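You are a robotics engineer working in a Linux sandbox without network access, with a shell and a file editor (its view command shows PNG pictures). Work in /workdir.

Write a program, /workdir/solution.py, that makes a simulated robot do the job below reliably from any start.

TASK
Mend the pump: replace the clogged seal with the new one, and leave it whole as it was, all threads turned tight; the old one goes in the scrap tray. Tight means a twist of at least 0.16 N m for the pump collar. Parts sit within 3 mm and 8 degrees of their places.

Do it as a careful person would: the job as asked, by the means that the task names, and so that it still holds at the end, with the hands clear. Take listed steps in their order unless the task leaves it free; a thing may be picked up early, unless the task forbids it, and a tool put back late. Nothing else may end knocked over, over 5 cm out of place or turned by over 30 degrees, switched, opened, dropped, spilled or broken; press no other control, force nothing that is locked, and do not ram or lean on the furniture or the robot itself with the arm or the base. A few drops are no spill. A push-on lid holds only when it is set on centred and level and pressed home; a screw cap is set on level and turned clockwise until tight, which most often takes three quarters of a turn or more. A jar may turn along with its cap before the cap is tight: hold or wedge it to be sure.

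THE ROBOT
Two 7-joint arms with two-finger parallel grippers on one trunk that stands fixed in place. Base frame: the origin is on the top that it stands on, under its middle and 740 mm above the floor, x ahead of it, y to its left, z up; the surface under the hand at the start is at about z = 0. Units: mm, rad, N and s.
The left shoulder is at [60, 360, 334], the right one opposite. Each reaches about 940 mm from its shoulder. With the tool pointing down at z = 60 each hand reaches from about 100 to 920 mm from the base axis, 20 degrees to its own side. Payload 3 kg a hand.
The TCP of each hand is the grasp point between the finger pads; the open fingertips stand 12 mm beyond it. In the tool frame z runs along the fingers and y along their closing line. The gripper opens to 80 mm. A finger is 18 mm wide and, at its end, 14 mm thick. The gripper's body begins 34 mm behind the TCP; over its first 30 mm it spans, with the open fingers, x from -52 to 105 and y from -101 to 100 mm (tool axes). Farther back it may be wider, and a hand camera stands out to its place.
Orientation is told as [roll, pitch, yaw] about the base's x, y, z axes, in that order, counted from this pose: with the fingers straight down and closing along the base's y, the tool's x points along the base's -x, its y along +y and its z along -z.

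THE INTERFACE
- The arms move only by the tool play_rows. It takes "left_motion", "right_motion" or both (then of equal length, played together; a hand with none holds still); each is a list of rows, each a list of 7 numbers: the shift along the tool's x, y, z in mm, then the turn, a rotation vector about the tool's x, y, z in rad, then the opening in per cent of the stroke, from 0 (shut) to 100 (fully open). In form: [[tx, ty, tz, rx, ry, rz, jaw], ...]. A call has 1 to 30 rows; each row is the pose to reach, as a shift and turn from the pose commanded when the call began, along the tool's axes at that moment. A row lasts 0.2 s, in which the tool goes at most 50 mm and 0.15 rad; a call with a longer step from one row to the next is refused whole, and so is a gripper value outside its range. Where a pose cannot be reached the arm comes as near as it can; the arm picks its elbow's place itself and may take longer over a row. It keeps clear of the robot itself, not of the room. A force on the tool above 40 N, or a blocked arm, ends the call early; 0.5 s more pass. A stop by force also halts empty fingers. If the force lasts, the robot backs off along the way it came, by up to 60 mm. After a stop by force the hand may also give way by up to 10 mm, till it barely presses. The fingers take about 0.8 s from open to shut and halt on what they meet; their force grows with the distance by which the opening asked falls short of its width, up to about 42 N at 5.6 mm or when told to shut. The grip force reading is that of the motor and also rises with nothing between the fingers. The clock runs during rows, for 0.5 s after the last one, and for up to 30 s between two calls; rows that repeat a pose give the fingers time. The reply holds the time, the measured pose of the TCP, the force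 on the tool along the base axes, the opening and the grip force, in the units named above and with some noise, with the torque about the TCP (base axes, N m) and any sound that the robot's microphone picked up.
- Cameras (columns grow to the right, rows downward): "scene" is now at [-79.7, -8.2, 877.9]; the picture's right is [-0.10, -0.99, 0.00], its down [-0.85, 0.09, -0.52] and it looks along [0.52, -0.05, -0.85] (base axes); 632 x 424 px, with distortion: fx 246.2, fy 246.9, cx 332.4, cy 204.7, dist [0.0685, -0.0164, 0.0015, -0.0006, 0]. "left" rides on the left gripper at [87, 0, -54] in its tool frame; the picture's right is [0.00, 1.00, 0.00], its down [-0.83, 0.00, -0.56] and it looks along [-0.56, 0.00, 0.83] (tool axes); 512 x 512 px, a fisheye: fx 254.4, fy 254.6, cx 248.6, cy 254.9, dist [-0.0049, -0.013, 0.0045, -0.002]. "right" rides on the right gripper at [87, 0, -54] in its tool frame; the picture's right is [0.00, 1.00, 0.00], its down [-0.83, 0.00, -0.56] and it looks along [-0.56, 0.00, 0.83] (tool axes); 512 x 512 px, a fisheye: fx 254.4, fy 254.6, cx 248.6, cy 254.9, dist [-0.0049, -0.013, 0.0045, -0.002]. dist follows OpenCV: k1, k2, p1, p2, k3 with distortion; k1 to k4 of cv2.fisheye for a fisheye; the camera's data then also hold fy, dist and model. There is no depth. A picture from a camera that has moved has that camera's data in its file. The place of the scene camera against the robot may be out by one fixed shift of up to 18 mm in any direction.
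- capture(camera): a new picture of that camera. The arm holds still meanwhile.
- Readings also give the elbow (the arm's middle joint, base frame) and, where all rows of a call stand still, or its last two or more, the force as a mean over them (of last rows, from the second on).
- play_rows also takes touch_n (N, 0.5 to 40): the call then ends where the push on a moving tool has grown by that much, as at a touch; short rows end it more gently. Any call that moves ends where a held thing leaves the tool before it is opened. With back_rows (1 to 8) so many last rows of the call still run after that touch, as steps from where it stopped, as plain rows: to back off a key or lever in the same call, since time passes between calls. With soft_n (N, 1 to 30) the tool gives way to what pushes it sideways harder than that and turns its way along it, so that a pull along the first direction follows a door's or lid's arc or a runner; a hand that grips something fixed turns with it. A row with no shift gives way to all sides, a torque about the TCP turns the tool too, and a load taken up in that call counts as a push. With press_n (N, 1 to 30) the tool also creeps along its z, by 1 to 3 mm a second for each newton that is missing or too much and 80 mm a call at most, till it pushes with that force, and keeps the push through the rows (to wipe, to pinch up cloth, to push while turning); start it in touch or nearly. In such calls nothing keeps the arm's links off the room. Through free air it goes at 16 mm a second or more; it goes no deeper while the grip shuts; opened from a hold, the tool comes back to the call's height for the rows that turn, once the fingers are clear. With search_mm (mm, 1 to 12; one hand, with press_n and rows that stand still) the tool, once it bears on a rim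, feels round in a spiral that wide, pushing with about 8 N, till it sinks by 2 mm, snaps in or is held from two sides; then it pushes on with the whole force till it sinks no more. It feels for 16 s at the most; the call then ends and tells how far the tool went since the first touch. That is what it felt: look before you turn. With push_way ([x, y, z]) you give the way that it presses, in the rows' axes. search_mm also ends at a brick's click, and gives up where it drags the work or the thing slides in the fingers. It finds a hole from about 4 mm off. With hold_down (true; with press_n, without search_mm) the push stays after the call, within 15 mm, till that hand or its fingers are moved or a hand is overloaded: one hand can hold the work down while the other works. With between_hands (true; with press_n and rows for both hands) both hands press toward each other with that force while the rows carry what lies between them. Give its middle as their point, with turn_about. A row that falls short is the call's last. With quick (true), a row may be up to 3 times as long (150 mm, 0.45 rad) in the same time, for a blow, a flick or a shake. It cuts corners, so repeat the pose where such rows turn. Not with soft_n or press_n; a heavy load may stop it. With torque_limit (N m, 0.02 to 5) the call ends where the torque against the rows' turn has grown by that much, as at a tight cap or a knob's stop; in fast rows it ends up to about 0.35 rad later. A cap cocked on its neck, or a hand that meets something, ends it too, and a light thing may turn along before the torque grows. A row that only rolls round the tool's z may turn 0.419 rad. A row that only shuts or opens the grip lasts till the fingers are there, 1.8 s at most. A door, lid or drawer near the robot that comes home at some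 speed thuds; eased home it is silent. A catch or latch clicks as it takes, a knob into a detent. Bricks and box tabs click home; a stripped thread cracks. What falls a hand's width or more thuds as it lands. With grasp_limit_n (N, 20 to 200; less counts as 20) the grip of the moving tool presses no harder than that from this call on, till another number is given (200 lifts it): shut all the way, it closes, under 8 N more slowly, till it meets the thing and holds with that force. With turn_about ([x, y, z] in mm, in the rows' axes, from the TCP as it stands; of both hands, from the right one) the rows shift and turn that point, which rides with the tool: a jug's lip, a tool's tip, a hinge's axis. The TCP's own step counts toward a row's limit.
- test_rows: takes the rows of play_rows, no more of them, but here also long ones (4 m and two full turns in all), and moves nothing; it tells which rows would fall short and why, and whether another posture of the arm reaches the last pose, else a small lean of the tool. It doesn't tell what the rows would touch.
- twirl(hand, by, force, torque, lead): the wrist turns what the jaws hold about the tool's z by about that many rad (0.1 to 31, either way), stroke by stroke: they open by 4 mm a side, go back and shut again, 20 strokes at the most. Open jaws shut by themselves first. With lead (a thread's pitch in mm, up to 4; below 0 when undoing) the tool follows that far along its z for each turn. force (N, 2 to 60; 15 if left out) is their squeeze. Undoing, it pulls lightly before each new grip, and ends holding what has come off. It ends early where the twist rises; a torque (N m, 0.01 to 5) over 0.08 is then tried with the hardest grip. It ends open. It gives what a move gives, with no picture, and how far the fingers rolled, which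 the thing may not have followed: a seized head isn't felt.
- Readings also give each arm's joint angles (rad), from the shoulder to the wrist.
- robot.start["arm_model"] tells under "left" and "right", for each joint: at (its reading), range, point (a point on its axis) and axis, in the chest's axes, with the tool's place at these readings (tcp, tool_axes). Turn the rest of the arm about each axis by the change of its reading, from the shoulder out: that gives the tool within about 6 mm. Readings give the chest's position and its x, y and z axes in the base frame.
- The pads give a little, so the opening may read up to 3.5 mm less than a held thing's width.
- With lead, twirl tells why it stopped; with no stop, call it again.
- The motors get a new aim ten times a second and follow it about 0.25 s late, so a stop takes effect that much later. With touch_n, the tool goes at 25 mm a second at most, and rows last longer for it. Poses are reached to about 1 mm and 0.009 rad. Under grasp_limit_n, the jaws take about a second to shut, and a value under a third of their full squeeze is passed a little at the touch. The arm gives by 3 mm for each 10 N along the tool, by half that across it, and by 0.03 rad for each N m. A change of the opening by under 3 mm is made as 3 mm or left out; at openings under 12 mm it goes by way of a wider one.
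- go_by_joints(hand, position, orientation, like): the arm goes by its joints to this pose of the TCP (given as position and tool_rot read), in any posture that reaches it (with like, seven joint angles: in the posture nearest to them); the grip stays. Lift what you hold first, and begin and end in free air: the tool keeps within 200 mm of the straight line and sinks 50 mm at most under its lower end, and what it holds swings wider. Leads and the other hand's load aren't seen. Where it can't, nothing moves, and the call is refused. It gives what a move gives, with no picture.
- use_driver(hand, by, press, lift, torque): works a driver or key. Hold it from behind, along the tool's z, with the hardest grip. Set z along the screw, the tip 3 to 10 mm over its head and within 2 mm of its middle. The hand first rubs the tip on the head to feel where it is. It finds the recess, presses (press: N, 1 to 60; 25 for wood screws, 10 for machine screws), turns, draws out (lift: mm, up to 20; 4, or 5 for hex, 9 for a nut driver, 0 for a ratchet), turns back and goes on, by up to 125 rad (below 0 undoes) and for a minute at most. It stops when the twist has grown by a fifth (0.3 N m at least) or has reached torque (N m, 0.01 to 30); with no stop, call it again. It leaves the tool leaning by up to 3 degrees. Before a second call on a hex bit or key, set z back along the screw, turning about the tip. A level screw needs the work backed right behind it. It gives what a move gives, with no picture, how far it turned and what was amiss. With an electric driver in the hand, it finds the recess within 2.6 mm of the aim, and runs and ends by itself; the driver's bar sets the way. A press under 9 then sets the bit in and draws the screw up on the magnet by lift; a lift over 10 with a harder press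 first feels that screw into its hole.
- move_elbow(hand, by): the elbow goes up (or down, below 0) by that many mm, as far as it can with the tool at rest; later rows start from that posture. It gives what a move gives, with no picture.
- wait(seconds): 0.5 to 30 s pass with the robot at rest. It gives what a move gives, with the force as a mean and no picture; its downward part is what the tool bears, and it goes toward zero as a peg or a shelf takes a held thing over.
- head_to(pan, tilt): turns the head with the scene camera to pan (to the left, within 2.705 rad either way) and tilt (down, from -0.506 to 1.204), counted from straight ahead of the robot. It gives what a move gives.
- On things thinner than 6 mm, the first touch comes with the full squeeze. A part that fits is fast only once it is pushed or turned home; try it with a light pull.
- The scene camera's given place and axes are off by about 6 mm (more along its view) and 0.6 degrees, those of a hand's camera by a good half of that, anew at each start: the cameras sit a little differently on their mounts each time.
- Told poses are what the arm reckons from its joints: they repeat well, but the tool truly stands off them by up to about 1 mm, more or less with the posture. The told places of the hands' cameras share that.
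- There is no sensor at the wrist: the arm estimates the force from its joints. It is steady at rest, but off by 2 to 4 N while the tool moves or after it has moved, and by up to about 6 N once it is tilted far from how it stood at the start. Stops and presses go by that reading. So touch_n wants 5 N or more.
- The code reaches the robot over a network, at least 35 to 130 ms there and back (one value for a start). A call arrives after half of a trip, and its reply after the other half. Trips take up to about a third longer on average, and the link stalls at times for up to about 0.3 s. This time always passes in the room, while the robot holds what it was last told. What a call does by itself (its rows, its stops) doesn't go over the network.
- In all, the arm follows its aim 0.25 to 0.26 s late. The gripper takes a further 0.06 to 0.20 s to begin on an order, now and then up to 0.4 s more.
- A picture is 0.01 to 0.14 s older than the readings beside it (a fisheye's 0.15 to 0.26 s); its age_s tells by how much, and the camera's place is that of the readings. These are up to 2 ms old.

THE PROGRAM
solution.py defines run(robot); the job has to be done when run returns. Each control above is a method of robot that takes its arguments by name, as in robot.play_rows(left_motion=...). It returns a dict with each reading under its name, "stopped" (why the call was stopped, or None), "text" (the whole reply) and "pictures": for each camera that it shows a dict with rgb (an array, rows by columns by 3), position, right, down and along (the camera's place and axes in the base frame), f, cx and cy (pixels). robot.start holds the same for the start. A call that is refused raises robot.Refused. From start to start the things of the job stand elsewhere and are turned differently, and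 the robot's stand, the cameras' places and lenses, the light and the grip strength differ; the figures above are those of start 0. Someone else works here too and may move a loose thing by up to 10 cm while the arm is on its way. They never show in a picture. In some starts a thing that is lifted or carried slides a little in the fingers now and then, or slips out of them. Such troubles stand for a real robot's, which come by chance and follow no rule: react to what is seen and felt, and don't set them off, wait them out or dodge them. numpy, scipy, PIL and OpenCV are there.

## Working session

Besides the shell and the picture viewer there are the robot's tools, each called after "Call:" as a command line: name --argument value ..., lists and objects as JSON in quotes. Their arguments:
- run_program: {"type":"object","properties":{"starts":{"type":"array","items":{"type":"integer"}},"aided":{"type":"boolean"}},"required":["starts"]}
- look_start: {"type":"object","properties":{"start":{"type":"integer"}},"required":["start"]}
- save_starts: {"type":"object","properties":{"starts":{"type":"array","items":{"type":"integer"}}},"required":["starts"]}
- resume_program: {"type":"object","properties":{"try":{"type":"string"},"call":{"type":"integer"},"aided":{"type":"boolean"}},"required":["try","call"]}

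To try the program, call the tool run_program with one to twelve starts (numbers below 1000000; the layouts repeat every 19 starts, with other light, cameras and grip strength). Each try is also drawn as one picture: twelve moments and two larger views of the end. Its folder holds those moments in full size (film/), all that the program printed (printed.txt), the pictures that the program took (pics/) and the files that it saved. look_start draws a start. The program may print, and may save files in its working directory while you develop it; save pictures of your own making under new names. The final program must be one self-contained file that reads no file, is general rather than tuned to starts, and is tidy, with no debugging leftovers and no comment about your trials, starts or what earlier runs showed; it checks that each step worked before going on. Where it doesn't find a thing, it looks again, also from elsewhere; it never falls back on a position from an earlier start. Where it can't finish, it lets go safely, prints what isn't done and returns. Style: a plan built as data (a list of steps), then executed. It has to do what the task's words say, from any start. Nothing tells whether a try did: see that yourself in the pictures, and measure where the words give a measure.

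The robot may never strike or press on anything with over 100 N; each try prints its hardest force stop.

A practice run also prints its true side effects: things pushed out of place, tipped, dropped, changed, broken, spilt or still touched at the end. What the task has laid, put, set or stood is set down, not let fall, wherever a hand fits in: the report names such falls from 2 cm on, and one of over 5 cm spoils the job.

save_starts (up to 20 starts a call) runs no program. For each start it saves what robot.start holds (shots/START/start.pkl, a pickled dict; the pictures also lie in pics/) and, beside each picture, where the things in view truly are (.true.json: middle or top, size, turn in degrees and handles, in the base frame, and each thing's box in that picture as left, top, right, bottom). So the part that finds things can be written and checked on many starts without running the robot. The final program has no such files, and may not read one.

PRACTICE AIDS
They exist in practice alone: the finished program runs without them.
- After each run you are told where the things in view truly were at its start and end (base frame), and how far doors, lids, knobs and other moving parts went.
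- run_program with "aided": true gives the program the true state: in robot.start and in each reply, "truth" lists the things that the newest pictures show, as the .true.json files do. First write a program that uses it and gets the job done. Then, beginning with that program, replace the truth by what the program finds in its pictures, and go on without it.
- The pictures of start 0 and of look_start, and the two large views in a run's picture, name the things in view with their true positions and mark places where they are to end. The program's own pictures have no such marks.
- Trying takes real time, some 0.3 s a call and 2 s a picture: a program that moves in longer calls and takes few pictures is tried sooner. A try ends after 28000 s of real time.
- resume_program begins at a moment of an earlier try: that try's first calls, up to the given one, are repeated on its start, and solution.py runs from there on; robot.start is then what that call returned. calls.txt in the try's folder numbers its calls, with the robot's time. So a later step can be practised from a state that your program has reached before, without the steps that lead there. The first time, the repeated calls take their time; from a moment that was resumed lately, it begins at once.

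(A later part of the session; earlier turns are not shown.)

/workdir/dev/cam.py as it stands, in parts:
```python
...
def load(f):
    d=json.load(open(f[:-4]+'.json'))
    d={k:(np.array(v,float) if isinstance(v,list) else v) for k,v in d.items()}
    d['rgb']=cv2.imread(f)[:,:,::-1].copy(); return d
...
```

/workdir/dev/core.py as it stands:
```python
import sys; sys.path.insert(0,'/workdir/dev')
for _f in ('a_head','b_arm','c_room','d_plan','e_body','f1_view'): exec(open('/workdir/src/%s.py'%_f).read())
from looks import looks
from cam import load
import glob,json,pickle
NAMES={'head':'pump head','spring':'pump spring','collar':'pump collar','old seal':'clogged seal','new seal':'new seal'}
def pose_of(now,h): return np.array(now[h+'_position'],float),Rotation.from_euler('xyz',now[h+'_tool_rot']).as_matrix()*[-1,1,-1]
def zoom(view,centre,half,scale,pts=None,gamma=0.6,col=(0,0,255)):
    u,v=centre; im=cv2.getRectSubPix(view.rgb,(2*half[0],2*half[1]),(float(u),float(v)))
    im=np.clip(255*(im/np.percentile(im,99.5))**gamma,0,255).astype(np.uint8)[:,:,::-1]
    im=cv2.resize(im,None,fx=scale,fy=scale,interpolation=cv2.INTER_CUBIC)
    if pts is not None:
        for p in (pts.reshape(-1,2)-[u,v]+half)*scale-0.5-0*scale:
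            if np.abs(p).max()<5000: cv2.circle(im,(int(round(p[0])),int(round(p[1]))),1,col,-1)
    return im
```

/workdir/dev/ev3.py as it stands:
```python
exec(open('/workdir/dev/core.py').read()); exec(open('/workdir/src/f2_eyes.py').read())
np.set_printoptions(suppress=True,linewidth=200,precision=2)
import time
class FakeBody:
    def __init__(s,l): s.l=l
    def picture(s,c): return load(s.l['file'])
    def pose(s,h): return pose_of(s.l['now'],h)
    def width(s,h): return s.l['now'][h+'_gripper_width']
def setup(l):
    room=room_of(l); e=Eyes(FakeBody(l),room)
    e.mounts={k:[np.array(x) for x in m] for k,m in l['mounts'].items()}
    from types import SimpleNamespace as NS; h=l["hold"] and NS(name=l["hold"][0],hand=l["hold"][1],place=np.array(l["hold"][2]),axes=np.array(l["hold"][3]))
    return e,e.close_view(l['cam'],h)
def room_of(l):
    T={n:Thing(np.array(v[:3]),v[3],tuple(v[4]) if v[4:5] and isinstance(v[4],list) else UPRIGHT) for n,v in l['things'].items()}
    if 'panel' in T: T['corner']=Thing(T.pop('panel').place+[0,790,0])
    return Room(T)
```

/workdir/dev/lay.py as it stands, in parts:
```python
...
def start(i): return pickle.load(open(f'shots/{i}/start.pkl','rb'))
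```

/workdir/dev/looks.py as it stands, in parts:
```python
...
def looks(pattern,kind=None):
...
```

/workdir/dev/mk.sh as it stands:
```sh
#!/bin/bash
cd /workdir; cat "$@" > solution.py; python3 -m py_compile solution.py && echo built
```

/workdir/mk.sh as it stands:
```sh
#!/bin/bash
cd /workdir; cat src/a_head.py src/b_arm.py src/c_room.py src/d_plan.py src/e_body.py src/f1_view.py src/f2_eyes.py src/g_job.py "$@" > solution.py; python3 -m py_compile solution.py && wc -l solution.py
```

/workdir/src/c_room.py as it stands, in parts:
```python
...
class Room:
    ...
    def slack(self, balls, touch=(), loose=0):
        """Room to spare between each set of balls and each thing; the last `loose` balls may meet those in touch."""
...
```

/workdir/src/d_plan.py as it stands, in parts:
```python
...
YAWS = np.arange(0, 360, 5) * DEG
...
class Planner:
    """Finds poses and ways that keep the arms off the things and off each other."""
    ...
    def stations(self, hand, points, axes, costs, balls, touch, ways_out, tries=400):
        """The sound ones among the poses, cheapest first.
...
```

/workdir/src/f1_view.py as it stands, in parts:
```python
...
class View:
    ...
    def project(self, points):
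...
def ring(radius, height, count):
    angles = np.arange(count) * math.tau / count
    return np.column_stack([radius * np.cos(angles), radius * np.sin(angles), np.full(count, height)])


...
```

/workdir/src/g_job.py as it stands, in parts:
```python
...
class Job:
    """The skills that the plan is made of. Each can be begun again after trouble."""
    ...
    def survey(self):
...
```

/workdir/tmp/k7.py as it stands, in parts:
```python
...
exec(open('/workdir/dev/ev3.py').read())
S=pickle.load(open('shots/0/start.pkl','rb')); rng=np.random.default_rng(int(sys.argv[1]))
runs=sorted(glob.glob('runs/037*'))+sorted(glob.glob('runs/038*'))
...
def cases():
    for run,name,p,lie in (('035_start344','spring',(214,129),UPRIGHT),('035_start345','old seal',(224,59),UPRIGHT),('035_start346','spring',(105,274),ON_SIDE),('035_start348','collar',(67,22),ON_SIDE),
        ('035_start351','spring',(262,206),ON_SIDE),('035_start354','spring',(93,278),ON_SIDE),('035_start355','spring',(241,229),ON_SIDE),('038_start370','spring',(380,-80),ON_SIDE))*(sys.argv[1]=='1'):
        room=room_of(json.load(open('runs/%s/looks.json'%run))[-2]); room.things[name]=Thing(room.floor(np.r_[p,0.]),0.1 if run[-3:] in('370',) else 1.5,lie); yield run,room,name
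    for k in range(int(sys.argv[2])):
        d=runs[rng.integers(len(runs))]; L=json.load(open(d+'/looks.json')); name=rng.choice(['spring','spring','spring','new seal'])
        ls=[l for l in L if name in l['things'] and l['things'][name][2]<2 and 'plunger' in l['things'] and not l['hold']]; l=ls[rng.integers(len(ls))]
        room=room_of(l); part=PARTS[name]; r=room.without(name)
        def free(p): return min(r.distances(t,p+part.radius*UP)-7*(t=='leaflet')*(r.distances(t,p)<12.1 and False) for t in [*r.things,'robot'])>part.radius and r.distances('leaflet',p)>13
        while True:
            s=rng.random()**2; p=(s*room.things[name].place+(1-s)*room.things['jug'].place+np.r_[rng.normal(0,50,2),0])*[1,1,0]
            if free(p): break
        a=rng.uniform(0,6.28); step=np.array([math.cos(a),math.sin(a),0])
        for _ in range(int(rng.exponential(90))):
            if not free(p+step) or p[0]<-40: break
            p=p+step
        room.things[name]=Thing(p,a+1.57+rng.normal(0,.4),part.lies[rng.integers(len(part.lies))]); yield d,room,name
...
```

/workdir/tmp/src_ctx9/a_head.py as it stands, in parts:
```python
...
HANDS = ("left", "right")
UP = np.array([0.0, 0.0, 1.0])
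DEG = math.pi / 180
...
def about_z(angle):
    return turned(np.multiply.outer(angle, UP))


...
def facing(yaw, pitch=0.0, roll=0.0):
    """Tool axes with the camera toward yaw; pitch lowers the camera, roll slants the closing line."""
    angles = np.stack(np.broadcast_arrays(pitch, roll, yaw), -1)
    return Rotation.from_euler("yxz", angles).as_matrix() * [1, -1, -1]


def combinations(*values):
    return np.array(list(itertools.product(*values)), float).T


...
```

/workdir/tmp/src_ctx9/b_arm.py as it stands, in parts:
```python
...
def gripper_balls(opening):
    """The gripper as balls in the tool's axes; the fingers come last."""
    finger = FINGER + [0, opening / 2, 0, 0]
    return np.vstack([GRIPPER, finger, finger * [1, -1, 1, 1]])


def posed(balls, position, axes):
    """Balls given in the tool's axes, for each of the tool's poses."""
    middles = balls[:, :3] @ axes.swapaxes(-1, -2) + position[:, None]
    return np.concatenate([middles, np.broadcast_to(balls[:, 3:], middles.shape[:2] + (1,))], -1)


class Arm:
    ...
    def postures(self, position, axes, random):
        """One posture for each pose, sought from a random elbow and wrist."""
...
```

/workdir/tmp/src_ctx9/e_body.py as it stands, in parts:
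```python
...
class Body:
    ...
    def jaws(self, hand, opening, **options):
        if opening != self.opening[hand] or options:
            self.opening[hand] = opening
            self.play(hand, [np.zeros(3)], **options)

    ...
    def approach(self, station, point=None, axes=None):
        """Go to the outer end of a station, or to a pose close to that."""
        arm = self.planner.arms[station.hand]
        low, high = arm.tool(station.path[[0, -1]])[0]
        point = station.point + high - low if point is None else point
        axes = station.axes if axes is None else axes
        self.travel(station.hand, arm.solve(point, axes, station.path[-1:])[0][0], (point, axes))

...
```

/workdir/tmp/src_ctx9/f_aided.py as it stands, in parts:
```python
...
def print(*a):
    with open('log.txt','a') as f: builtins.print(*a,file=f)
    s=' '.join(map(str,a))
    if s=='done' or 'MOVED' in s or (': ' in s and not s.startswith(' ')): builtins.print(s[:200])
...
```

Call:
run_program --starts '[370,379,380,381,382,383,384,385,386,387,388,389]' --aided true

```text
start 370: the program ran to its end; ended at 615 s after 388 calls; force stops 0; side effects: none; picture: runs/039_start370/film.png
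truly, at the start (base frame, mm): new seal middle [5.0, 99.0, 8.0], turned -95.0 degrees; pump collar middle [120.0, 100.0, 100.0], turned -90.0 degrees; pump head middle [102.0, 100.0, 154.0], turned -90.0 degrees; scrap tray top [197.0, -54.0, 4.0], turned -76.0 degrees; pump leaflet middle [388.0, 141.0, 133.0], turned -84.0 degrees; scrap tray middle [197.0, -54.0, 13.0], turned -76.0 degrees
truly, at the end (base frame, mm): pump barrel middle [120.0, 100.0, 64.0], turned -91.0 degrees; pump plunger middle [120.0, 100.0, 105.0], turned -91.0 degrees; new seal middle [120.0, 100.0, 109.0], turned -67.0 degrees; pump collar middle [120.0, 100.0, 100.0], turned -105.0 degrees; pump head middle [102.0, 100.0, 154.0], turned -91.0 degrees; clogged seal middle [198.0, -59.0, 12.0], turned -107.0 degrees; scrap tray top [197.0, -54.0, 4.0], turned -76.0 degrees
 304 fit the new seal: the new seal is not where it was
 614 The pump is mended.

start 379: the program ran to its end; ended at 671 s after 407 calls; force stops 0; side effects: none; picture: runs/039_start379/film.png
truly, at the start (base frame, mm): new seal middle [128.0, 0.0, 8.0], turned -46.0 degrees; pump collar middle [170.0, 150.0, 100.0], turned -90.0 degrees; pump head middle [152.0, 150.0, 154.0], turned -90.0 degrees; scrap tray top [200.0, -170.0, 4.0], turned -90.0 degrees; pump leaflet middle [460.0, 68.0, 133.0], turned -94.0 degrees
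truly, at the end (base frame, mm): pump barrel middle [170.0, 150.0, 64.0], turned -89.0 degrees; pump plunger middle [171.0, 149.0, 105.0], turned -91.0 degrees; new seal middle [170.0, 150.0, 109.0], turned -33.0 degrees; pump spring middle [169.0, 150.0, 131.0], turned -151.0 degrees; pump collar middle [170.0, 150.0, 100.0], turned -59.0 degrees; pump head middle [153.0, 149.0, 154.0], turned -90.0 degrees; clogged seal middle [199.0, -175.0, 12.0], turned 117.0 degrees; scrap tray top [200.0, -170.0, 4.0], turned -90.0 degrees
  87 pull the head off: the head does not come off
 671 The pump is mended.

start 380: the program ran to its end; ended at 495 s after 314 calls; force stops 0; side effects: none; picture: runs/039_start380/film.png
truly, at the start (base frame, mm): new seal middle [139.0, -52.0, 8.0], turned 20.0 degrees; pump collar middle [120.0, 100.0, 100.0], turned -90.0 degrees; pump head middle [102.0, 100.0, 154.0], turned -90.0 degrees; scrap tray top [150.0, -220.0, 4.0], turned -90.0 degrees; pump leaflet middle [409.0, 199.0, 133.0], turned -87.0 degrees
truly, at the end (base frame, mm): new seal middle [120.0, 100.0, 109.0], turned 16.0 degrees; pump collar middle [120.0, 100.0, 100.0], turned -87.0 degrees; pump head middle [102.0, 100.0, 154.0], turned -90.0 degrees; clogged seal middle [149.0, -217.0, 12.0], turned 25.0 degrees; scrap tray top [150.0, -220.0, 4.0], turned -90.0 degrees; pump leaflet middle [409.0, 199.0, 133.0], turned -87.0 degrees
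 495 The pump is mended.

start 381: the program ran to its end; ended at 661 s after 421 calls; force stops 0; side effects: none; picture: runs/039_start381/film.png
truly, at the start (base frame, mm): new seal middle [207.0, -168.0, 8.0], turned -105.0 degrees; pump collar middle [170.0, 50.0, 100.0], turned -90.0 degrees; pump head middle [152.0, 50.0, 154.0], turned -90.0 degrees; scrap tray top [200.0, -270.0, 4.0], turned -90.0 degrees; pump leaflet middle [367.0, 84.0, 133.0], turned -87.0 degrees; scrap tray middle [200.0, -270.0, 13.0], turned -90.0 degrees
truly, at the end (base frame, mm): pump spring middle [170.0, 49.0, 131.0], turned -146.0 degrees; pump collar middle [170.0, 50.0, 100.0], turned -142.0 degrees; pump head middle [152.0, 50.0, 155.0], turned -91.0 degrees; clogged seal middle [212.0, -269.0, 12.0], turned -17.0 degrees; scrap tray top [200.0, -270.0, 4.0], turned -90.0 degrees
 142 set the spring aside: the right arm was stopped on its way: stopped (right hand): the held thing left the tool; the commanded pose is now the measured one
 307 fit the new seal: the new seal has been moved
 661 The pump is mended.

start 382: the program ran to its end; ended at 507 s after 315 calls; force stops 0; side effects: none; picture: runs/039_start382/film.png
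truly, at the start (base frame, mm): new seal middle [245.0, -29.0, 8.0], turned -154.0 degrees; pump collar middle [170.0, 100.0, 100.0], turned -90.0 degrees; pump head middle [152.0, 100.0, 154.0], turned -90.0 degrees; scrap tray top [205.0, -137.0, 4.0], turned 97.0 degrees; pump leaflet middle [434.0, 31.0, 133.0], turned -85.0 degrees; scrap tray middle [205.0, -137.0, 13.0], turned 97.0 degrees
truly, at the end (base frame, mm): new seal middle [170.0, 100.0, 109.0], turned -141.0 degrees; pump collar middle [170.0, 100.0, 100.0], turned -80.0 degrees; pump head middle [152.0, 100.0, 154.0], turned -89.0 degrees; clogged seal middle [207.0, -134.0, 12.0], turned -131.0 degrees; scrap tray top [205.0, -137.0, 4.0], turned 97.0 degrees
 507 The pump is mended.

start 383: the program ran to its end; ended at 571 s after 341 calls; force stops 0; side effects: none; picture: runs/039_start383/film.png
truly, at the start (base frame, mm): new seal middle [162.0, -59.0, 8.0], turned -179.0 degrees; pump collar middle [170.0, 150.0, 100.0], turned -90.0 degrees; pump head middle [152.0, 150.0, 154.0], turned -90.0 degrees; scrap tray top [166.0, -143.0, 4.0], turned -180.0 degrees; pump leaflet middle [359.0, 87.0, 133.0], turned -93.0 degrees
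truly, at the end (base frame, mm): pump barrel middle [169.0, 149.0, 64.0], turned -90.0 degrees; pump plunger middle [169.0, 149.0, 105.0], turned -88.0 degrees; new seal middle [162.0, -59.0, 8.0], turned -179.0 degrees; pump spring middle [406.0, -241.0, 11.0], turned -177.0 degrees; pump collar middle [437.0, -343.0, 20.0], turned 147.0 degrees; pump head middle [333.0, -116.0, 13.0], turned -128.0 degrees; clogged seal middle [106.0, 66.0, 8.0], turned -45.0 degrees; scrap tray top [166.0, -143.0, 4.0], turned -180.0 degrees
 117 set the head aside: the right arm was stopped on its way: stopped (right hand): the held thing left the tool; the commanded pose is now the measured one
 289 unscrew the collar: the collar slipped out of the fingers
 412 put the clogged seal in the scrap tray: the right arm was stopped on its way: stopped (right hand): the held thing left the tool; the commanded pose is now the measured one
 448 put the clogged seal in the scrap tray: no hand gets at the old seal
 471 put the clogged seal in the scrap tray: no hand gets at the old seal
 496 put the clogged seal in the scrap tray: no hand gets at the old seal
 541 put the clogged seal in the scrap tray: the old seal is not where it was
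 558 put the clogged seal in the scrap tray: no hand gets at the old seal
 571 Not done: put the clogged seal in the scrap tray; fit the new seal; set the collar on; turn the collar tight; put the spring back; press the head on; check the spout; take the hands clear

start 384: the program ran to its end; ended at 506 s after 320 calls; force stops 0; side effects: none; picture: runs/039_start384/film.png
truly, at the start (base frame, mm): new seal middle [119.0, 24.0, 8.0], turned 4.0 degrees; pump collar middle [70.0, 150.0, 100.0], turned -90.0 degrees; pump head middle [52.0, 150.0, 154.0], turned -90.0 degrees; scrap tray top [100.0, -170.0, 4.0], turned -90.0 degrees; pump leaflet middle [281.0, 241.0, 133.0], turned -92.0 degrees
truly, at the end (base frame, mm): pump barrel middle [70.0, 149.0, 64.0], turned -90.0 degrees; pump plunger middle [70.0, 149.0, 105.0], turned -90.0 degrees; new seal middle [65.0, 27.0, 8.0], turned 3.0 degrees; pump spring middle [315.0, -59.0, 11.0], turned -141.0 degrees; pump collar middle [390.0, -120.0, 20.0], turned -43.0 degrees; pump head middle [273.0, -151.0, 11.0], turned 11.0 degrees; clogged seal middle [98.0, -169.0, 12.0], turned -56.0 degrees; scrap tray top [100.0, -170.0, 4.0], turned -90.0 degrees; pump leaflet middle [281.0, 241.0, 133.0], turned -92.0 degrees
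 369 fit the new seal: the new seal has been moved
 369 fit the new seal: no hand gets at the new seal
 398 fit the new seal: no hand gets at the new seal
 423 fit the new seal: there is no free way for the right arm
 465 fit the new seal: no hand gets at the new seal
 491 fit the new seal: no hand gets at the new seal
 506 Not done: fit the new seal; set the collar on; turn the collar tight; put the spring back; press the head on; check the spout; take the hands clear

start 385: the program ran to its end; ended at 531 s after 327 calls; force stops 0; side effects: none; picture: runs/039_start385/film.png
truly, at the start (base frame, mm): new seal middle [179.0, -12.0, 8.0], turned 19.0 degrees; pump collar middle [170.0, 150.0, 100.0], turned -90.0 degrees; pump head middle [152.0, 150.0, 154.0], turned -90.0 degrees; scrap tray top [138.0, -142.0, 4.0], turned -21.0 degrees; pump leaflet middle [447.0, 143.0, 133.0], turned -107.0 degrees; green paint jug middle [170.0, 150.0, 46.0], turned -90.0 degrees; scrap tray middle [138.0, -142.0, 13.0], turned -21.0 degrees
truly, at the end (base frame, mm): pump plunger middle [170.0, 150.0, 105.0], turned -92.0 degrees; new seal middle [170.0, 150.0, 109.0], turned 23.0 degrees; pump spring middle [171.0, 150.0, 131.0], turned -94.0 degrees; pump collar middle [170.0, 150.0, 100.0], turned -50.0 degrees; pump head middle [152.0, 151.0, 153.0], turned -94.0 degrees; clogged seal middle [140.0, -142.0, 12.0], turned 85.0 degrees; scrap tray top [138.0, -142.0, 4.0], turned -21.0 degrees
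 531 The pump is mended.

start 386: the program ran to its end; ended at 480 s after 311 calls; force stops 0; side effects: none; picture: runs/039_start386/film.png
truly, at the start (base frame, mm): new seal middle [140.0, -11.0, 8.0], turned 129.0 degrees; pump collar middle [120.0, 200.0, 100.0], turned -90.0 degrees; pump head middle [102.0, 200.0, 154.0], turned -90.0 degrees; scrap tray top [150.0, -120.0, 4.0], turned -90.0 degrees
truly, at the end (base frame, mm): pump barrel middle [120.0, 200.0, 64.0], turned -90.0 degrees; pump plunger middle [119.0, 200.0, 105.0], turned -91.0 degrees; new seal middle [57.0, -46.0, 8.0], turned 119.0 degrees; pump spring middle [405.0, -150.0, 11.0], turned -123.0 degrees; pump collar middle [435.0, -255.0, 20.0], turned -88.0 degrees; pump head middle [291.0, -211.0, 11.0], turned -29.0 degrees; clogged seal middle [148.0, -121.0, 12.0], turned 89.0 degrees; scrap tray top [150.0, -120.0, 4.0], turned -90.0 degrees
 384 fit the new seal: the new seal has been moved
 384 fit the new seal: no hand gets at the new seal
 406 fit the new seal: no hand gets at the new seal
 427 fit the new seal: no hand gets at the new seal
 448 fit the new seal: no hand gets at the new seal
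 469 fit the new seal: no hand gets at the new seal
 479 Not done: fit the new seal; set the collar on; turn the collar tight; put the spring back; press the head on; check the spout; take the hands clear

start 387: the program ran to its end; ended at 619 s after 372 calls; force stops 0; side effects: none; picture: runs/039_start387/film.png
truly, at the start (base frame, mm): new seal middle [179.0, -22.0, 8.0], turned 64.0 degrees; pump collar middle [120.0, 100.0, 100.0], turned -90.0 degrees; pump head middle [102.0, 100.0, 154.0], turned -90.0 degrees; scrap tray top [85.0, -124.0, 4.0], turned 78.0 degrees; pump leaflet middle [332.0, 55.0, 133.0], turned -93.0 degrees
truly, at the end (base frame, mm): pump barrel middle [120.0, 100.0, 64.0], turned -91.0 degrees; pump plunger middle [120.0, 99.0, 105.0], turned -92.0 degrees; new seal middle [120.0, 100.0, 109.0], turned 164.0 degrees; pump collar middle [120.0, 100.0, 100.0], turned -28.0 degrees; pump head middle [102.0, 99.0, 154.0], turned -90.0 degrees; clogged seal middle [84.0, -126.0, 12.0], turned -79.0 degrees; scrap tray top [85.0, -124.0, 4.0], turned 78.0 degrees
 619 The pump is mended.

start 388: the program ran to its end; ended at 680 s after 414 calls; force stops 0; side effects: none; picture: runs/039_start388/film.png
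truly, at the start (base frame, mm): new seal middle [236.0, -75.0, 8.0], turned 51.0 degrees; pump collar middle [170.0, 50.0, 100.0], turned -90.0 degrees; pump head middle [152.0, 50.0, 154.0], turned -90.0 degrees; scrap tray top [200.0, -270.0, 4.0], turned -90.0 degrees; pump leaflet middle [480.0, -50.0, 133.0], turned -89.0 degrees; scrap tray middle [200.0, -270.0, 13.0], turned -90.0 degrees
truly, at the end (base frame, mm): pump spring middle [171.0, 50.0, 131.0], turned -167.0 degrees; pump collar middle [170.0, 50.0, 100.0], turned -120.0 degrees; pump head middle [152.0, 50.0, 155.0], turned -89.0 degrees; clogged seal middle [214.0, -268.0, 12.0], turned -29.0 degrees; scrap tray top [200.0, -270.0, 4.0], turned -90.0 degrees
 488 press the head on: the head slipped out of the fingers
 680 The pump is mended.

start 389: the program ran to its end; ended at 590 s after 339 calls; force stops 0; side effects: none; picture: runs/039_start389/film.png
truly, at the start (base frame, mm): new seal middle [5.0, 99.0, 8.0], turned -95.0 degrees; pump collar middle [120.0, 100.0, 100.0], turned -90.0 degrees; pump head middle [102.0, 100.0, 154.0], turned -90.0 degrees; scrap tray top [197.0, -54.0, 4.0], turned -76.0 degrees; pump leaflet middle [388.0, 140.0, 133.0], turned -84.0 degrees; scrap tray middle [197.0, -54.0, 13.0], turned -76.0 degrees
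truly, at the end (base frame, mm): pump collar middle [120.0, 100.0, 100.0], turned -94.0 degrees; pump head middle [102.0, 100.0, 155.0], turned -90.0 degrees; clogged seal middle [200.0, -54.0, 12.0], turned -114.0 degrees; scrap tray top [197.0, -54.0, 4.0], turned -76.0 degrees
 590 The pump is mended.
```

```bash
cd /workdir; export OMP_NUM_THREADS=1; cut -c1-200 runs/039_start384/log.txt | grep -v "glance.*[0-9]$" | awk '($1>=350 && $1<=470)'; cut -c1-200 runs/039_start386/log.txt | grep -v "glance.*[0-9]$" | awk '($1>=365 && $1<=410)'; cat > tmp/k8.py <<'E'
exec(open('/workdir/dev/ev3.py').read())
def cloud():
    g=combinations(np.arange(-80,81,2.),np.arange(-60,61,2.),np.arange(0,140,2.)).T
    edge=[]
    for mid,half in (((0,0,92),(70,28,13)),((0,0,40),(42,37,48))):
        for k in range(3):
            for a in (-1,1):
                for b in (-1,1):
                    t=np.linspace(-1,1,20); p=np.zeros((20,3)); p[:,k]=t; p[:,(k+1)%3]=a; p[:,(k+2)%3]=b; edge.append(mid+p*half)
    return np.vstack(edge+[ring(51,0,60),ring(51,40,60)])
ims=[]
for run in ('039_start384','039_start386','039_start383'):
    L=looks(run); 
    c=[l for l in L if l['cam']!='scene' and l['now']['time_s']>(360 if run[-1]!='3' else 420)]
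    for l in c[:3]:
        e,v=setup(l); p=v.project(np.array([[30,0,50.]]))[0]
        ims.append(zoom(v,np.clip(p,110,400),(110,110),2,v.project(cloud())))
cv2.imwrite('tmp/v.png',np.vstack([np.hstack(ims[i:i+3]) for i in (0,3,6)]))
E
python3 tmp/k8.py
```

```text
 353    lower right to 24.3: +0.1 [-1.2, -0.3, -2.2]
 355 put the clogged seal in the scrap tray: done
 359   station right [121.2  24.6  20. ] [-20.  15.   0.]
 369    see #23 right new seal True [65.2 27.2  0. ] shift [-56.1   2.7   0. ] err [0.2 0.2 0. ]  [0.0, 0.68, 0.0, 0.0] 
 369 fit the new seal: the new seal has been moved
 369 fit the new seal: no hand gets at the new seal
 386    changes [72.4 30.7  0. ] [114.7   6.7   0. ] [-18.  146.4   0. ] true [65. 27.  0.] 0
 388   station right [135.2  27.2 120. ] [-60.   0.   0.]
 398    see #26 right new seal True [66.1 26.3  0. ] shift [ 0.9 -0.9  0. ] err [ 1.1 -0.7  0. ]  [0.78] 
 398 fit the new seal: no hand gets at the new seal
 410    changes [72.3 30.7  0. ] [115.1   7.    0. ] [-17.7 146.4   0. ] true [65. 27.  0.] 0
 412   station right [ 66.1  26.3 120. ] [45.  0.  0.]
 419    REFUSED go_by_joints right [ 66.  26. 120.] it found no way there; nothing moved
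 420    REFUSED go_by_joints right [ 66.  26. 120.] it found no way there; nothing moved
 422    REFUSED go_by_joints right [ 66.  26. 120.] it found no way there; nothing moved
 422    REFUSED go_by_joints right [ 66.  26. 120.] it found no way there; nothing moved
 423    REFUSED go_by_joints right [ 66.  26. 120.] it found no way there; nothing moved
 423    REFUSED go_by_joints right [ 69.  29. 126.] it found no way there; nothing moved
 423    REFUSED go_by_joints right [ 66.  26. 120.] it found no way there; nothing moved
 423    REFUSED go_by_joints right [ 69.  29. 126.] it found no way there; nothing moved
 423    REFUSED go_by_joints right [ 71.  31. 130.] it found no way there; nothing moved
 423 fit the new seal: there is no free way for the right arm
 435    changes [72.6 30.7  0. ] [115.1   7.    0. ] [-18.3 146.8   0. ] true [65. 27.  0.] 0
 436   station right [136.1  26.3 120. ] [-135.    0.    0.]
 444    see #31 right new seal False [66.1 26.3  0. ] shift [0. 0. 0.] err [ 1.1 -0.7  0. ]  [0.0, 0.0, 0.0, 0.0] 
 444   station right [ 72.6  30.7 120. ] [-135.  -30.    0.]
 450    see #32 right new seal False [72.6 30.7  0. ] shift [0. 0. 0.] err [7.6 3.7 0. ]  [0.0, 0.0, 0.0, 0.0] 
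 450   station right [115.1   7.  120. ] [-0.  0.  0.]
 459    see #33 right new seal True [66.1 27.8  0. ] shift [-49.   20.8   0. ] err [1.1 0.8 0. ]  [0.0, 0.76, 0.76, 0.0] 
 459   station right [136.1  27.8 120. ] [60.  0.  0.]
 465    see #34 right new seal True [64.7 28.4  0. ] shift [-1.4  0.5  0. ] err [-0.3  1.4  0. ]  [0.81] 
 465 fit the new seal: no hand gets at the new seal
 368    see #21 right tray True [ 148.2 -121.1    0. ] shift [-4.8 -4.8  0. ] err [-1.8 -1.1  0. ]  [0.69] held err [ 0.6 -0.1 -0.2]
 372    lower right to 23.4: -0.2 [1.1, -0.9, 0.5]
 375 put the clogged seal in the scrap tray: done
 378   station right [143.8  -8.5  20. ] [-35.   0.   0.]
 384    see #23 right new seal True [ 56.5 -46.2   0. ] shift [-87.3 -37.7   0. ] err [-0.5 -0.2  0. ]  [0.0, 0.54, 0.0, 0.0] 
 384 fit the new seal: the new seal has been moved
 384 fit the new seal: no hand gets at the new seal
 395    changes [ 59.2 -45.3   0. ] [131.8 -17.2   0. ] [ 269.9 -206.5    0. ] true [ 57. -46.   0.] 0
 397   station left [126.5 -46.2 120. ] [-0.  0.  0.]
 406    see #26 left new seal True [ 57.5 -45.8   0. ] shift [1.  0.3 0. ] err [0.5 0.2 0. ]  [0.68] 
 406 fit the new seal: no hand gets at the new seal
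```

View /workdir/tmp/v.png

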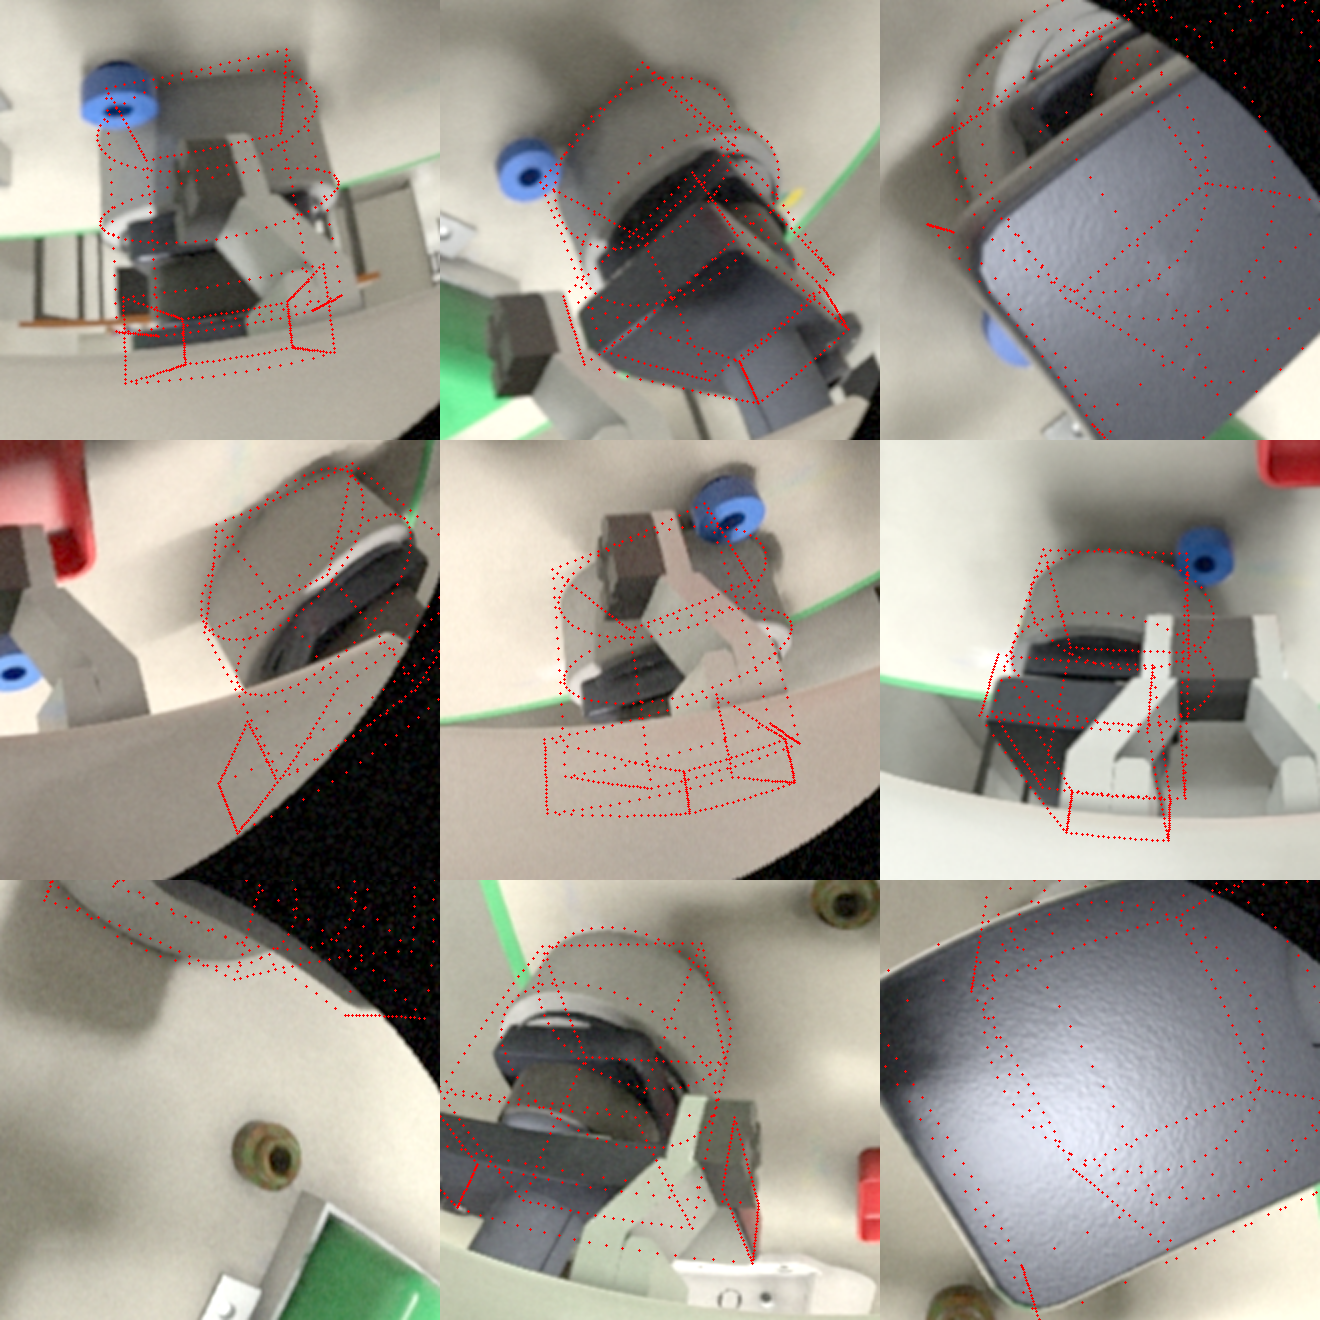

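```bash
cd /workdir; export OMP_NUM_THREADS=1; cat > tmp/k9.py <<'E'
import sys
exec(open('/workdir/dev/ev3.py').read())
S=pickle.load(open('shots/0/start.pkl','rb')); rng=np.random.default_rng(0)
for run,name in (('039_start384','new seal'),('039_start386','new seal'),('039_start383','old seal')):
    room=room_of(json.load(open('runs/%s/looks.json'%run))[-2]); room.caution=0; th=room.things[name]; P=Planner(S,room); print(run,th)
    names=list(room.things)+['robot','table']
    n=60000
    yaw,pitch=rng.uniform(0,360,n)*DEG,rng.uniform(-55,35,n)*DEG; ahead,aside,z=rng.uniform(-10,10,n),rng.uniform(-24,24,n),rng.uniform(16,22,n)
    pts=th.place+(about_z(yaw)@np.column_stack([ahead,aside,z])[...,None])[...,0]; ax=facing(yaw,pitch); b=gripper_balls(80)
    s=np.concatenate([room.slack(posed(b,pts[i:i+5000],ax[i:i+5000]),(name,'table'),6) for i in range(0,n,5000)]); m=s.min(1)
    seen=[]
    for i in np.argsort(-m)[:3000]:
        key=(round(yaw[i]/DEG/25),round(pitch[i]/DEG/25))
        if key in seen or m[i]<-6: continue
        seen.append(key); up=room.slack(posed(b,pts[i:i+1]+45*UP,ax[i:i+1]),(name,'table'),6).min(); back=room.slack(posed(b,pts[i:i+1]-45*ax[i,:,2],ax[i:i+1]),(name,'table'),6).min()
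        arm=[]
        for h in HANDS:
            q,ok=P.arms[h].postures(np.repeat(pts[i:i+1],60,0),np.repeat(ax[i:i+1],60,0),rng); arm.append(P.slack(h,q[ok],b,(name,'table')).min(1).max() if ok.any() else np.nan)
        print('  yaw %.0f pitch %.0f ahead %.0f aside %.0f z %.0f: %.1f (%s) up %.1f back %.1f arms'%(yaw[i]/DEG,pitch[i]/DEG,ahead[i],aside[i],z[i],m[i],names[s[i].argmin()],up,back),np.round(arm,1))
E
python3 tmp/k9.py
```

```text
039_start384 Thing(place=array([64.72, 28.38,  0.  ]), yaw=0.0, lie=(0, 0))
  yaw 162 pitch -43 ahead -8 aside 22 z 18: -1.9 (robot) up -5.6 back 18.8 arms [-1.9 -1.9]
  yaw 168 pitch -54 ahead -5 aside 23 z 20: -3.4 (jug) up 2.2 back -8.4 arms [-3.4 -3.4]
039_start386 Thing(place=array([ 57.05, -45.64,   0.  ]), yaw=-1.6894981145052726e-07, lie=(0, 0))
  yaw 124 pitch -47 ahead 6 aside 21 z 22: 6.1 (robot) up 3.2 back 22.9 arms [6.1 6.1]
  yaw 112 pitch -44 ahead -10 aside 22 z 20: 5.5 (tray) up 16.5 back 17.1 arms [5.5 nan]
  yaw 160 pitch -32 ahead -9 aside 17 z 21: 5.1 (robot) up 2.0 back 25.6 arms [5.1 5.1]
  yaw 164 pitch -33 ahead -9 aside 24 z 18: 4.9 (tray) up 0.1 back 24.1 arms [4.9 4.9]
  yaw 178 pitch -42 ahead -8 aside -5 z 21: 4.0 (robot) up -4.3 back 19.3 arms [4. 4.]
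  yaw 139 pitch -38 ahead -5 aside 19 z 22: 3.5 (tray) up 6.0 back 29.9 arms [3.5 3.5]
  yaw 290 pitch 31 ahead 9 aside -22 z 19: 3.2 (table) up 18.1 back 21.9 arms [3.2 3.2]
  yaw 284 pitch 34 ahead 7 aside -18 z 21: 1.3 (table) up 18.6 back 23.1 arms [1.3 nan]
  yaw 321 pitch 17 ahead 10 aside -23 z 19: -0.1 (robot) up 3.1 back 12.8 arms [-0.1 -0.1]
  yaw 137 pitch -36 ahead -5 aside 21 z 18: -0.2 (robot) up 6.8 back 25.4 arms [-0.2 -0.2]
  yaw 99 pitch -37 ahead -6 aside -2 z 21: -1.6 (robot) up 10.9 back 20.8 arms [-1.6  nan]
  yaw 189 pitch -47 ahead -9 aside -20 z 18: -1.7 (robot) up -6.3 back 12.5 arms [-1.7 -1.7]
  yaw 2 pitch 34 ahead 9 aside -5 z 18: -2.5 (tray) up -4.1 back 14.1 arms [-2.5 -2.5]
  yaw 342 pitch 22 ahead 9 aside -18 z 21: -3.4 (robot) up -1.1 back 12.6 arms [-3.4 -3.4]
  yaw 86 pitch -31 ahead -6 aside -20 z 20: -4.1 (tray) up 2.0 back 21.2 arms [-4.1  nan]
  yaw 261 pitch 25 ahead 4 aside 23 z 21: -5.5 (tray) up -0.9 back 17.8 arms [-5.5 -5.5]
039_start383 Thing(place=array([136.34,  51.75,   0.  ]), yaw=-1.796224343615917, lie=(50, 0))
  yaw 238 pitch 2 ahead 9 aside 21 z 21: 11.0 (jug) up 16.7 back 15.2 arms [11. 11.]
  yaw 235 pitch 5 ahead 9 aside 21 z 18: 9.8 (robot) up 12.1 back 10.3 arms [9.8 9.8]
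  yaw 235 pitch 14 ahead -2 aside 23 z 20: 8.9 (robot) up 12.4 back 7.2 arms [8.9 8.9]
  yaw 243 pitch 13 ahead -6 aside 22 z 18: 8.5 (jug) up 17.7 back 8.4 arms [8.5 8.5]
  yaw 53 pitch -13 ahead -1 aside -21 z 20: 8.1 (robot) up 16.8 back 6.7 arms [8.1 8.1]
  yaw 47 pitch -9 ahead -10 aside -23 z 20: 7.3 (jug) up 14.8 back 7.7 arms [7.3 7.3]
  yaw 37 pitch -16 ahead -6 aside -16 z 21: 5.3 (jug) up 11.0 back 0.7 arms [5.3 5.3]
  yaw 131 pitch -52 ahead -7 aside 15 z 22: 4.9 (jug) up 5.4 back 17.4 arms [4.9 4.9]
  yaw 138 pitch -54 ahead -6 aside 24 z 21: 3.8 (jug) up 17.0 back 9.4 arms [3.8 3.8]
  yaw 110 pitch -41 ahead -8 aside -18 z 17: 3.2 (robot) up -2.0 back 8.1 arms [3.2 3.2]
  yaw 112 pitch -34 ahead -9 aside -23 z 18: 2.5 (jug) up 2.7 back 10.6 arms [2.5 2.5]
  yaw 290 pitch 33 ahead 9 aside 24 z 21: 1.5 (robot) up 3.3 back 8.8 arms [1.5 1.5]
  yaw 113 pitch -32 ahead -8 aside -20 z 21: 1.0 (robot) up 2.8 back 9.5 arms [1. 1.]
  yaw 64 pitch -16 ahead 3 aside -24 z 17: 1.0 (robot) up 9.8 back -1.6 arms [1. 1.]
  yaw 35 pitch -11 ahead -8 aside -23 z 22: 0.2 (jug) up 16.8 back 10.2 arms [0.2 0.2]
  yaw 63 pitch -6 ahead -3 aside -23 z 20: -0.9 (plunger) up 8.0 back 10.0 arms [-0.9 -0.9]
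  yaw 263 pitch 0 ahead 2 aside 9 z 21: -1.2 (jug) up 4.0 back 4.0 arms [-1.2 -1.2]
  yaw 315 pitch 31 ahead 7 aside -24 z 19: -2.4 (jug) up -1.8 back 18.4 arms [-2.4 -1.9]
  yaw 294 pitch 12 ahead 10 aside 24 z 22: -4.0 (robot) up 2.2 back 4.3 arms [-4. -4.]
  yaw 20 pitch -45 ahead 9 aside -18 z 19: -5.1 (jug) up -8.3 back -20.7 arms [-36.4 -36.3]
  yaw 287 pitch 20 ahead 7 aside 22 z 17: -5.3 (robot) up -3.4 back -1.2 arms [-5.3 -5.3]
  yaw 47 pitch -39 ahead 8 aside 18 z 18: -5.6 (robot) up -11.1 back -20.0 arms [-27.2 -27.1]
```

```bash
cd /workdir; cut -c1-200 runs/039_start383/log.txt | grep -v "glance.*[0-9]$" | grep -v spin | awk '($1>=100 && $1<=150) || ($1>=280 && $1<=330) || ($1>=400)' | head -90; cat > src/z_t2.py <<'E'

def run(robot):
    job=Job(robot); job.survey(); b=job.body; P=job.planner; rng=np.random.default_rng(0); h='right'
    b.jaws(h,80); out=[]
    st=P.stations(h,np.array([200.,-120,220]),facing(YAWS[24:30],-30*DEG),0,gripper_balls(80),(),[])[0]; b.approach(st)
    p0,a0=b.pose(h)
    for k in range(260):
        bearing=rng.uniform(-110,30)*DEG; pitch=rng.choice([-51,-42,-30,30])*DEG
        yaw=bearing+math.pi*(pitch<0)+rng.uniform(-35,35)*DEG; ax=facing(yaw,pitch); out_=np.array([math.cos(bearing),math.sin(bearing),0])
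        side=rng.uniform(-22,22)*np.cross(UP,out_)
        pts=[out_*r+side+20*UP for r in (170,50)]
        rows=[[*((p-p0)@a0),*Rotation.from_matrix(a0.T@ax).as_rotvec(),100] for p in pts]
        try: t=robot.test_rows(right_motion=rows)['text']
        except robot.Refused as e: t='REFUSED '+str(e)
        out.append(dict(pts=[p.tolist() for p in pts],ax=ax.tolist(),t=t))
        if k<6: builtins.print(t[:600])
    json.dump(out,open('probe.json','w'))
E
./mk.sh src/z_dev.py src/z_t2.py
```

```text
 109   station right [ 330.2 -254.8   18.5] [46. 15. -0.]
 117    | go_by_joints heard: thud
 117    | go_by_joints stopped (right hand): the held thing left the tool; the commanded pose is now the measured one
 117 set the head aside: the right arm was stopped on its way: stopped (right hand): the held thing left the tool; the commanded pose is now the measured one
 124    changes [ 326.8 -143.9    0. ] true [ 333. -116.  -11.] 79
 126   station right [ 385.4 -280.9  120. ] [-150.  -15.    0.]
 130    see #11 right head False [ 385.4 -280.9    0. ] shift [0. 0. 0.] err [  52.4 -164.9   11. ] yaw 72.7 TILT 79 yaw -145.3 [0.21, 0.32, 0.32, 0.21] 
 141   station left [ 256.8 -143.9  120. ] [-135.    0.    0.]
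 287    | play_rows stopped in row 11 (right hand): the held thing left the tool; the commanded pose is now the measured one
 289 unscrew the collar: the collar slipped out of the fingers
 293   station right [169.4 149.6 130. ] [-155.    0.    0.]
 301    see #20 right collar True [168.8 149.1   0. ] shift [-0.5 -0.5  0. ] err [-0.2 -0.9  0. ] yaw 190.6 [0.69] 
 307    lower right to 130.0: +0.1 [1.1, -1.4, -0.2]
 400    lower right to 121.0: -0.6 [0.9, -1.7, -0.1]
 402    width 24.6
 406   station right [ 166.5 -138.7   23.4] [-130.  -30.   -0.]
 406    REFUSED go_by_joints right [212.   7. 184.] it found no way there; nothing moved
 412    | go_by_joints heard: thud
 412    | go_by_joints stopped (right hand): the held thing left the tool; the commanded pose is now the measured one
 412 put the clogged seal in the scrap tray: the right arm was stopped on its way: stopped (right hand): the held thing left the tool; the commanded pose is now the measured one
 419    changes [104.3  69.4   0. ] [ 405.3 -320.8    0. ] [ 310.9 -145.2    0. ] true [106.  66.   0.] 180
 420   station left [206.2 -18.4 120. ] [-165.    0.    0.]
 428    see #28 left old seal True [104.8  66.3   0. ] shift [-101.4   84.7    0. ] err [-1.2  0.3  0. ] TILT 180 LIE (180, 90) yaw 50  [0.17, 0.63, 0.62, 0.3] 
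 438   station right [104.8  66.3 120. ] [90.  0.  0.]
 448    see #29 right old seal True [105.1  65.9   0. ] shift [ 0.2 -0.3  0. ] err [-0.9 -0.1  0. ] TILT 180 LIE (180, 90) yaw 50  [0.44, 0.44, 0.43, 0.26] 
 448 put the clogged seal in the scrap tray: no hand gets at the old seal
 461    changes [105.   69.7   0. ] [ 400.7 -340.8    0. ] [ 310.6 -147.9    0. ] true [106.  66.   0.] 180
 462   station right [105.1  65.9 120. ] [-120.    0.    0.]
 471    see #32 right old seal True [105.3  65.6   0. ] shift [ 0.2 -0.3  0. ] err [-0.7 -0.4  0. ] TILT 180 LIE (180, 90) yaw 50  [0.49, 0.52, 0.49, 0.27] 
 471 put the clogged seal in the scrap tray: no hand gets at the old seal
 484    changes [104.7  69.8   0. ] [ 406.9 -318.4    0. ] [ 405.8 -368.1    0. ] true [106.  66.   0.] 180
 486   station right [105.3  65.6 120. ] [15.  0.  0.]
 496    see #35 right old seal True [105.5  66.1   0. ] shift [0.2 0.4 0. ] err [-0.5  0.1  0. ] TILT 180 LIE (180, 90) yaw 50  [0.54] 
 496 put the clogged seal in the scrap tray: no hand gets at the old seal
 508    changes [105.1  69.2   0. ] [ 92.9 186.7   0. ] [ 405.8 -317.4    0. ] true [106.  66.   0.] 180
 509   station right [105.5  66.1 120. ] [75. 15.  0.]
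 520    see #38 right old seal True [136.3  51.7   0. ] shift [ 30.8 -14.3   0. ] err [ 30.3 -14.3   0. ] TILT 180 LIE (50, 0) yaw -103  [0.48, 0.46, 0.18, 0.16] 
 535   station left [136.3  51.7  15.4] [ 47. -15.   0.]
 541    see #40 left old seal False [136.3  51.7   0. ] shift [0. 0. 0.] err [ 30.3 -14.3   0. ] TILT 180 LIE (50, 0) yaw -103  [0.1] 
 541 put the clogged seal in the scrap tray: the old seal is not where it was
 549    changes [105.7  69.6   0. ] [ 409.1 -316.7    0. ] [ 403.6 -367.2    0. ] true [106.  66.   0.] 180
 550   station right [136.3  51.7 120. ] [-120.    0.    0.]
 558    see #43 right old seal True [105.3  65.5   0. ] shift [-31.1  13.8   0. ] err [-0.7 -0.5  0. ] TILT 180 LIE (180, 90) yaw -103  [0.46, 0.47, 0.46, 0.21] 
 558 put the clogged seal in the scrap tray: no hand gets at the old seal
 571 Not done: put the clogged seal in the scrap tray; fit the new seal; set the collar on; turn the collar tight; put the spring back; press the head on; check the spout; take the hands clear
2038 solution.py
```

Call:
run_program --starts '[386]' --aided true

```text
start 386: the program ran to its end; ended at 54 s after 276 calls; force stops 0; side effects: none; picture: runs/040_start386/film.png
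truly, at the start (base frame, mm): new seal middle [140.0, -11.0, 8.0], turned 129.0 degrees; pump collar middle [120.0, 200.0, 100.0], turned -90.0 degrees; pump head middle [102.0, 200.0, 154.0], turned -90.0 degrees; scrap tray top [150.0, -120.0, 4.0], turned -90.0 degrees
truly, at the end (base frame, mm): pump plunger middle [120.0, 200.0, 105.0], turned -90.0 degrees; new seal middle [140.0, -11.0, 8.0], turned 129.0 degrees; pump spring middle [120.0, 200.0, 131.0], turned -90.0 degrees; pump collar middle [120.0, 200.0, 100.0], turned -90.0 degrees; pump head middle [102.0, 200.0, 154.0], turned -90.0 degrees; scrap tray top [150.0, -120.0, 4.0], turned -90.0 degrees; scrap tray middle [150.0, -120.0, 13.0], turned -90.0 degrees; pump leaflet middle [324.0, 182.0, 133.0], turned -94.0 degrees; green paint jug middle [120.0, 200.0, 46.0], turned -90.0 degrees
right hand would fall short: row 2 (row 2: the arm would meet the robot's body; short by 24.0 mm and 0.0 rad; no clear posture reaches the last pose from here; it does with the tool turned by [0.052, 0.244, 0.087] rad about the base axes)
right hand would fall short: row 2 (row 2: the arm would meet the robot's body; short by 11.0 mm and 0.0 rad; no clear posture reaches the last pose from here; it does with the tool turned by [-0.209, 0.087, 0.122] rad about the base axes)
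right hand would fall short: row 2 (row 2: the arm would meet the robot's body; short by 23.0 mm and 0.0 rad; no clear posture reaches the last pose from here; it does with the tool turned by [-0.105, 0.244, 0.0] rad about the base axes)
right hand would fall short: row 1, 2 (row 1: joint 4 at its end (1 is at the shoulder); short by 303.0 mm and 0.768 rad; no clear posture reaches the last pose from here)
right hand would fall short: row 1, 2 (row 1: joint 7 at its end (1 is at the shoulder); short by 86.0 mm and 0.89 rad; no clear posture reaches the last pose from here; it does with the tool turned by [-0.209, 0.122, 0.087] rad about the base axes)
right hand would fall short: row 1, 2 (row 1: joint 4 at its end (1 is at the shoulder); short by 219.0 mm and 0.646 rad; no clear posture reaches the last pose from here; it does with the tool turned by [-0.052, 0.157, 0.209] rad about the base axes)
```

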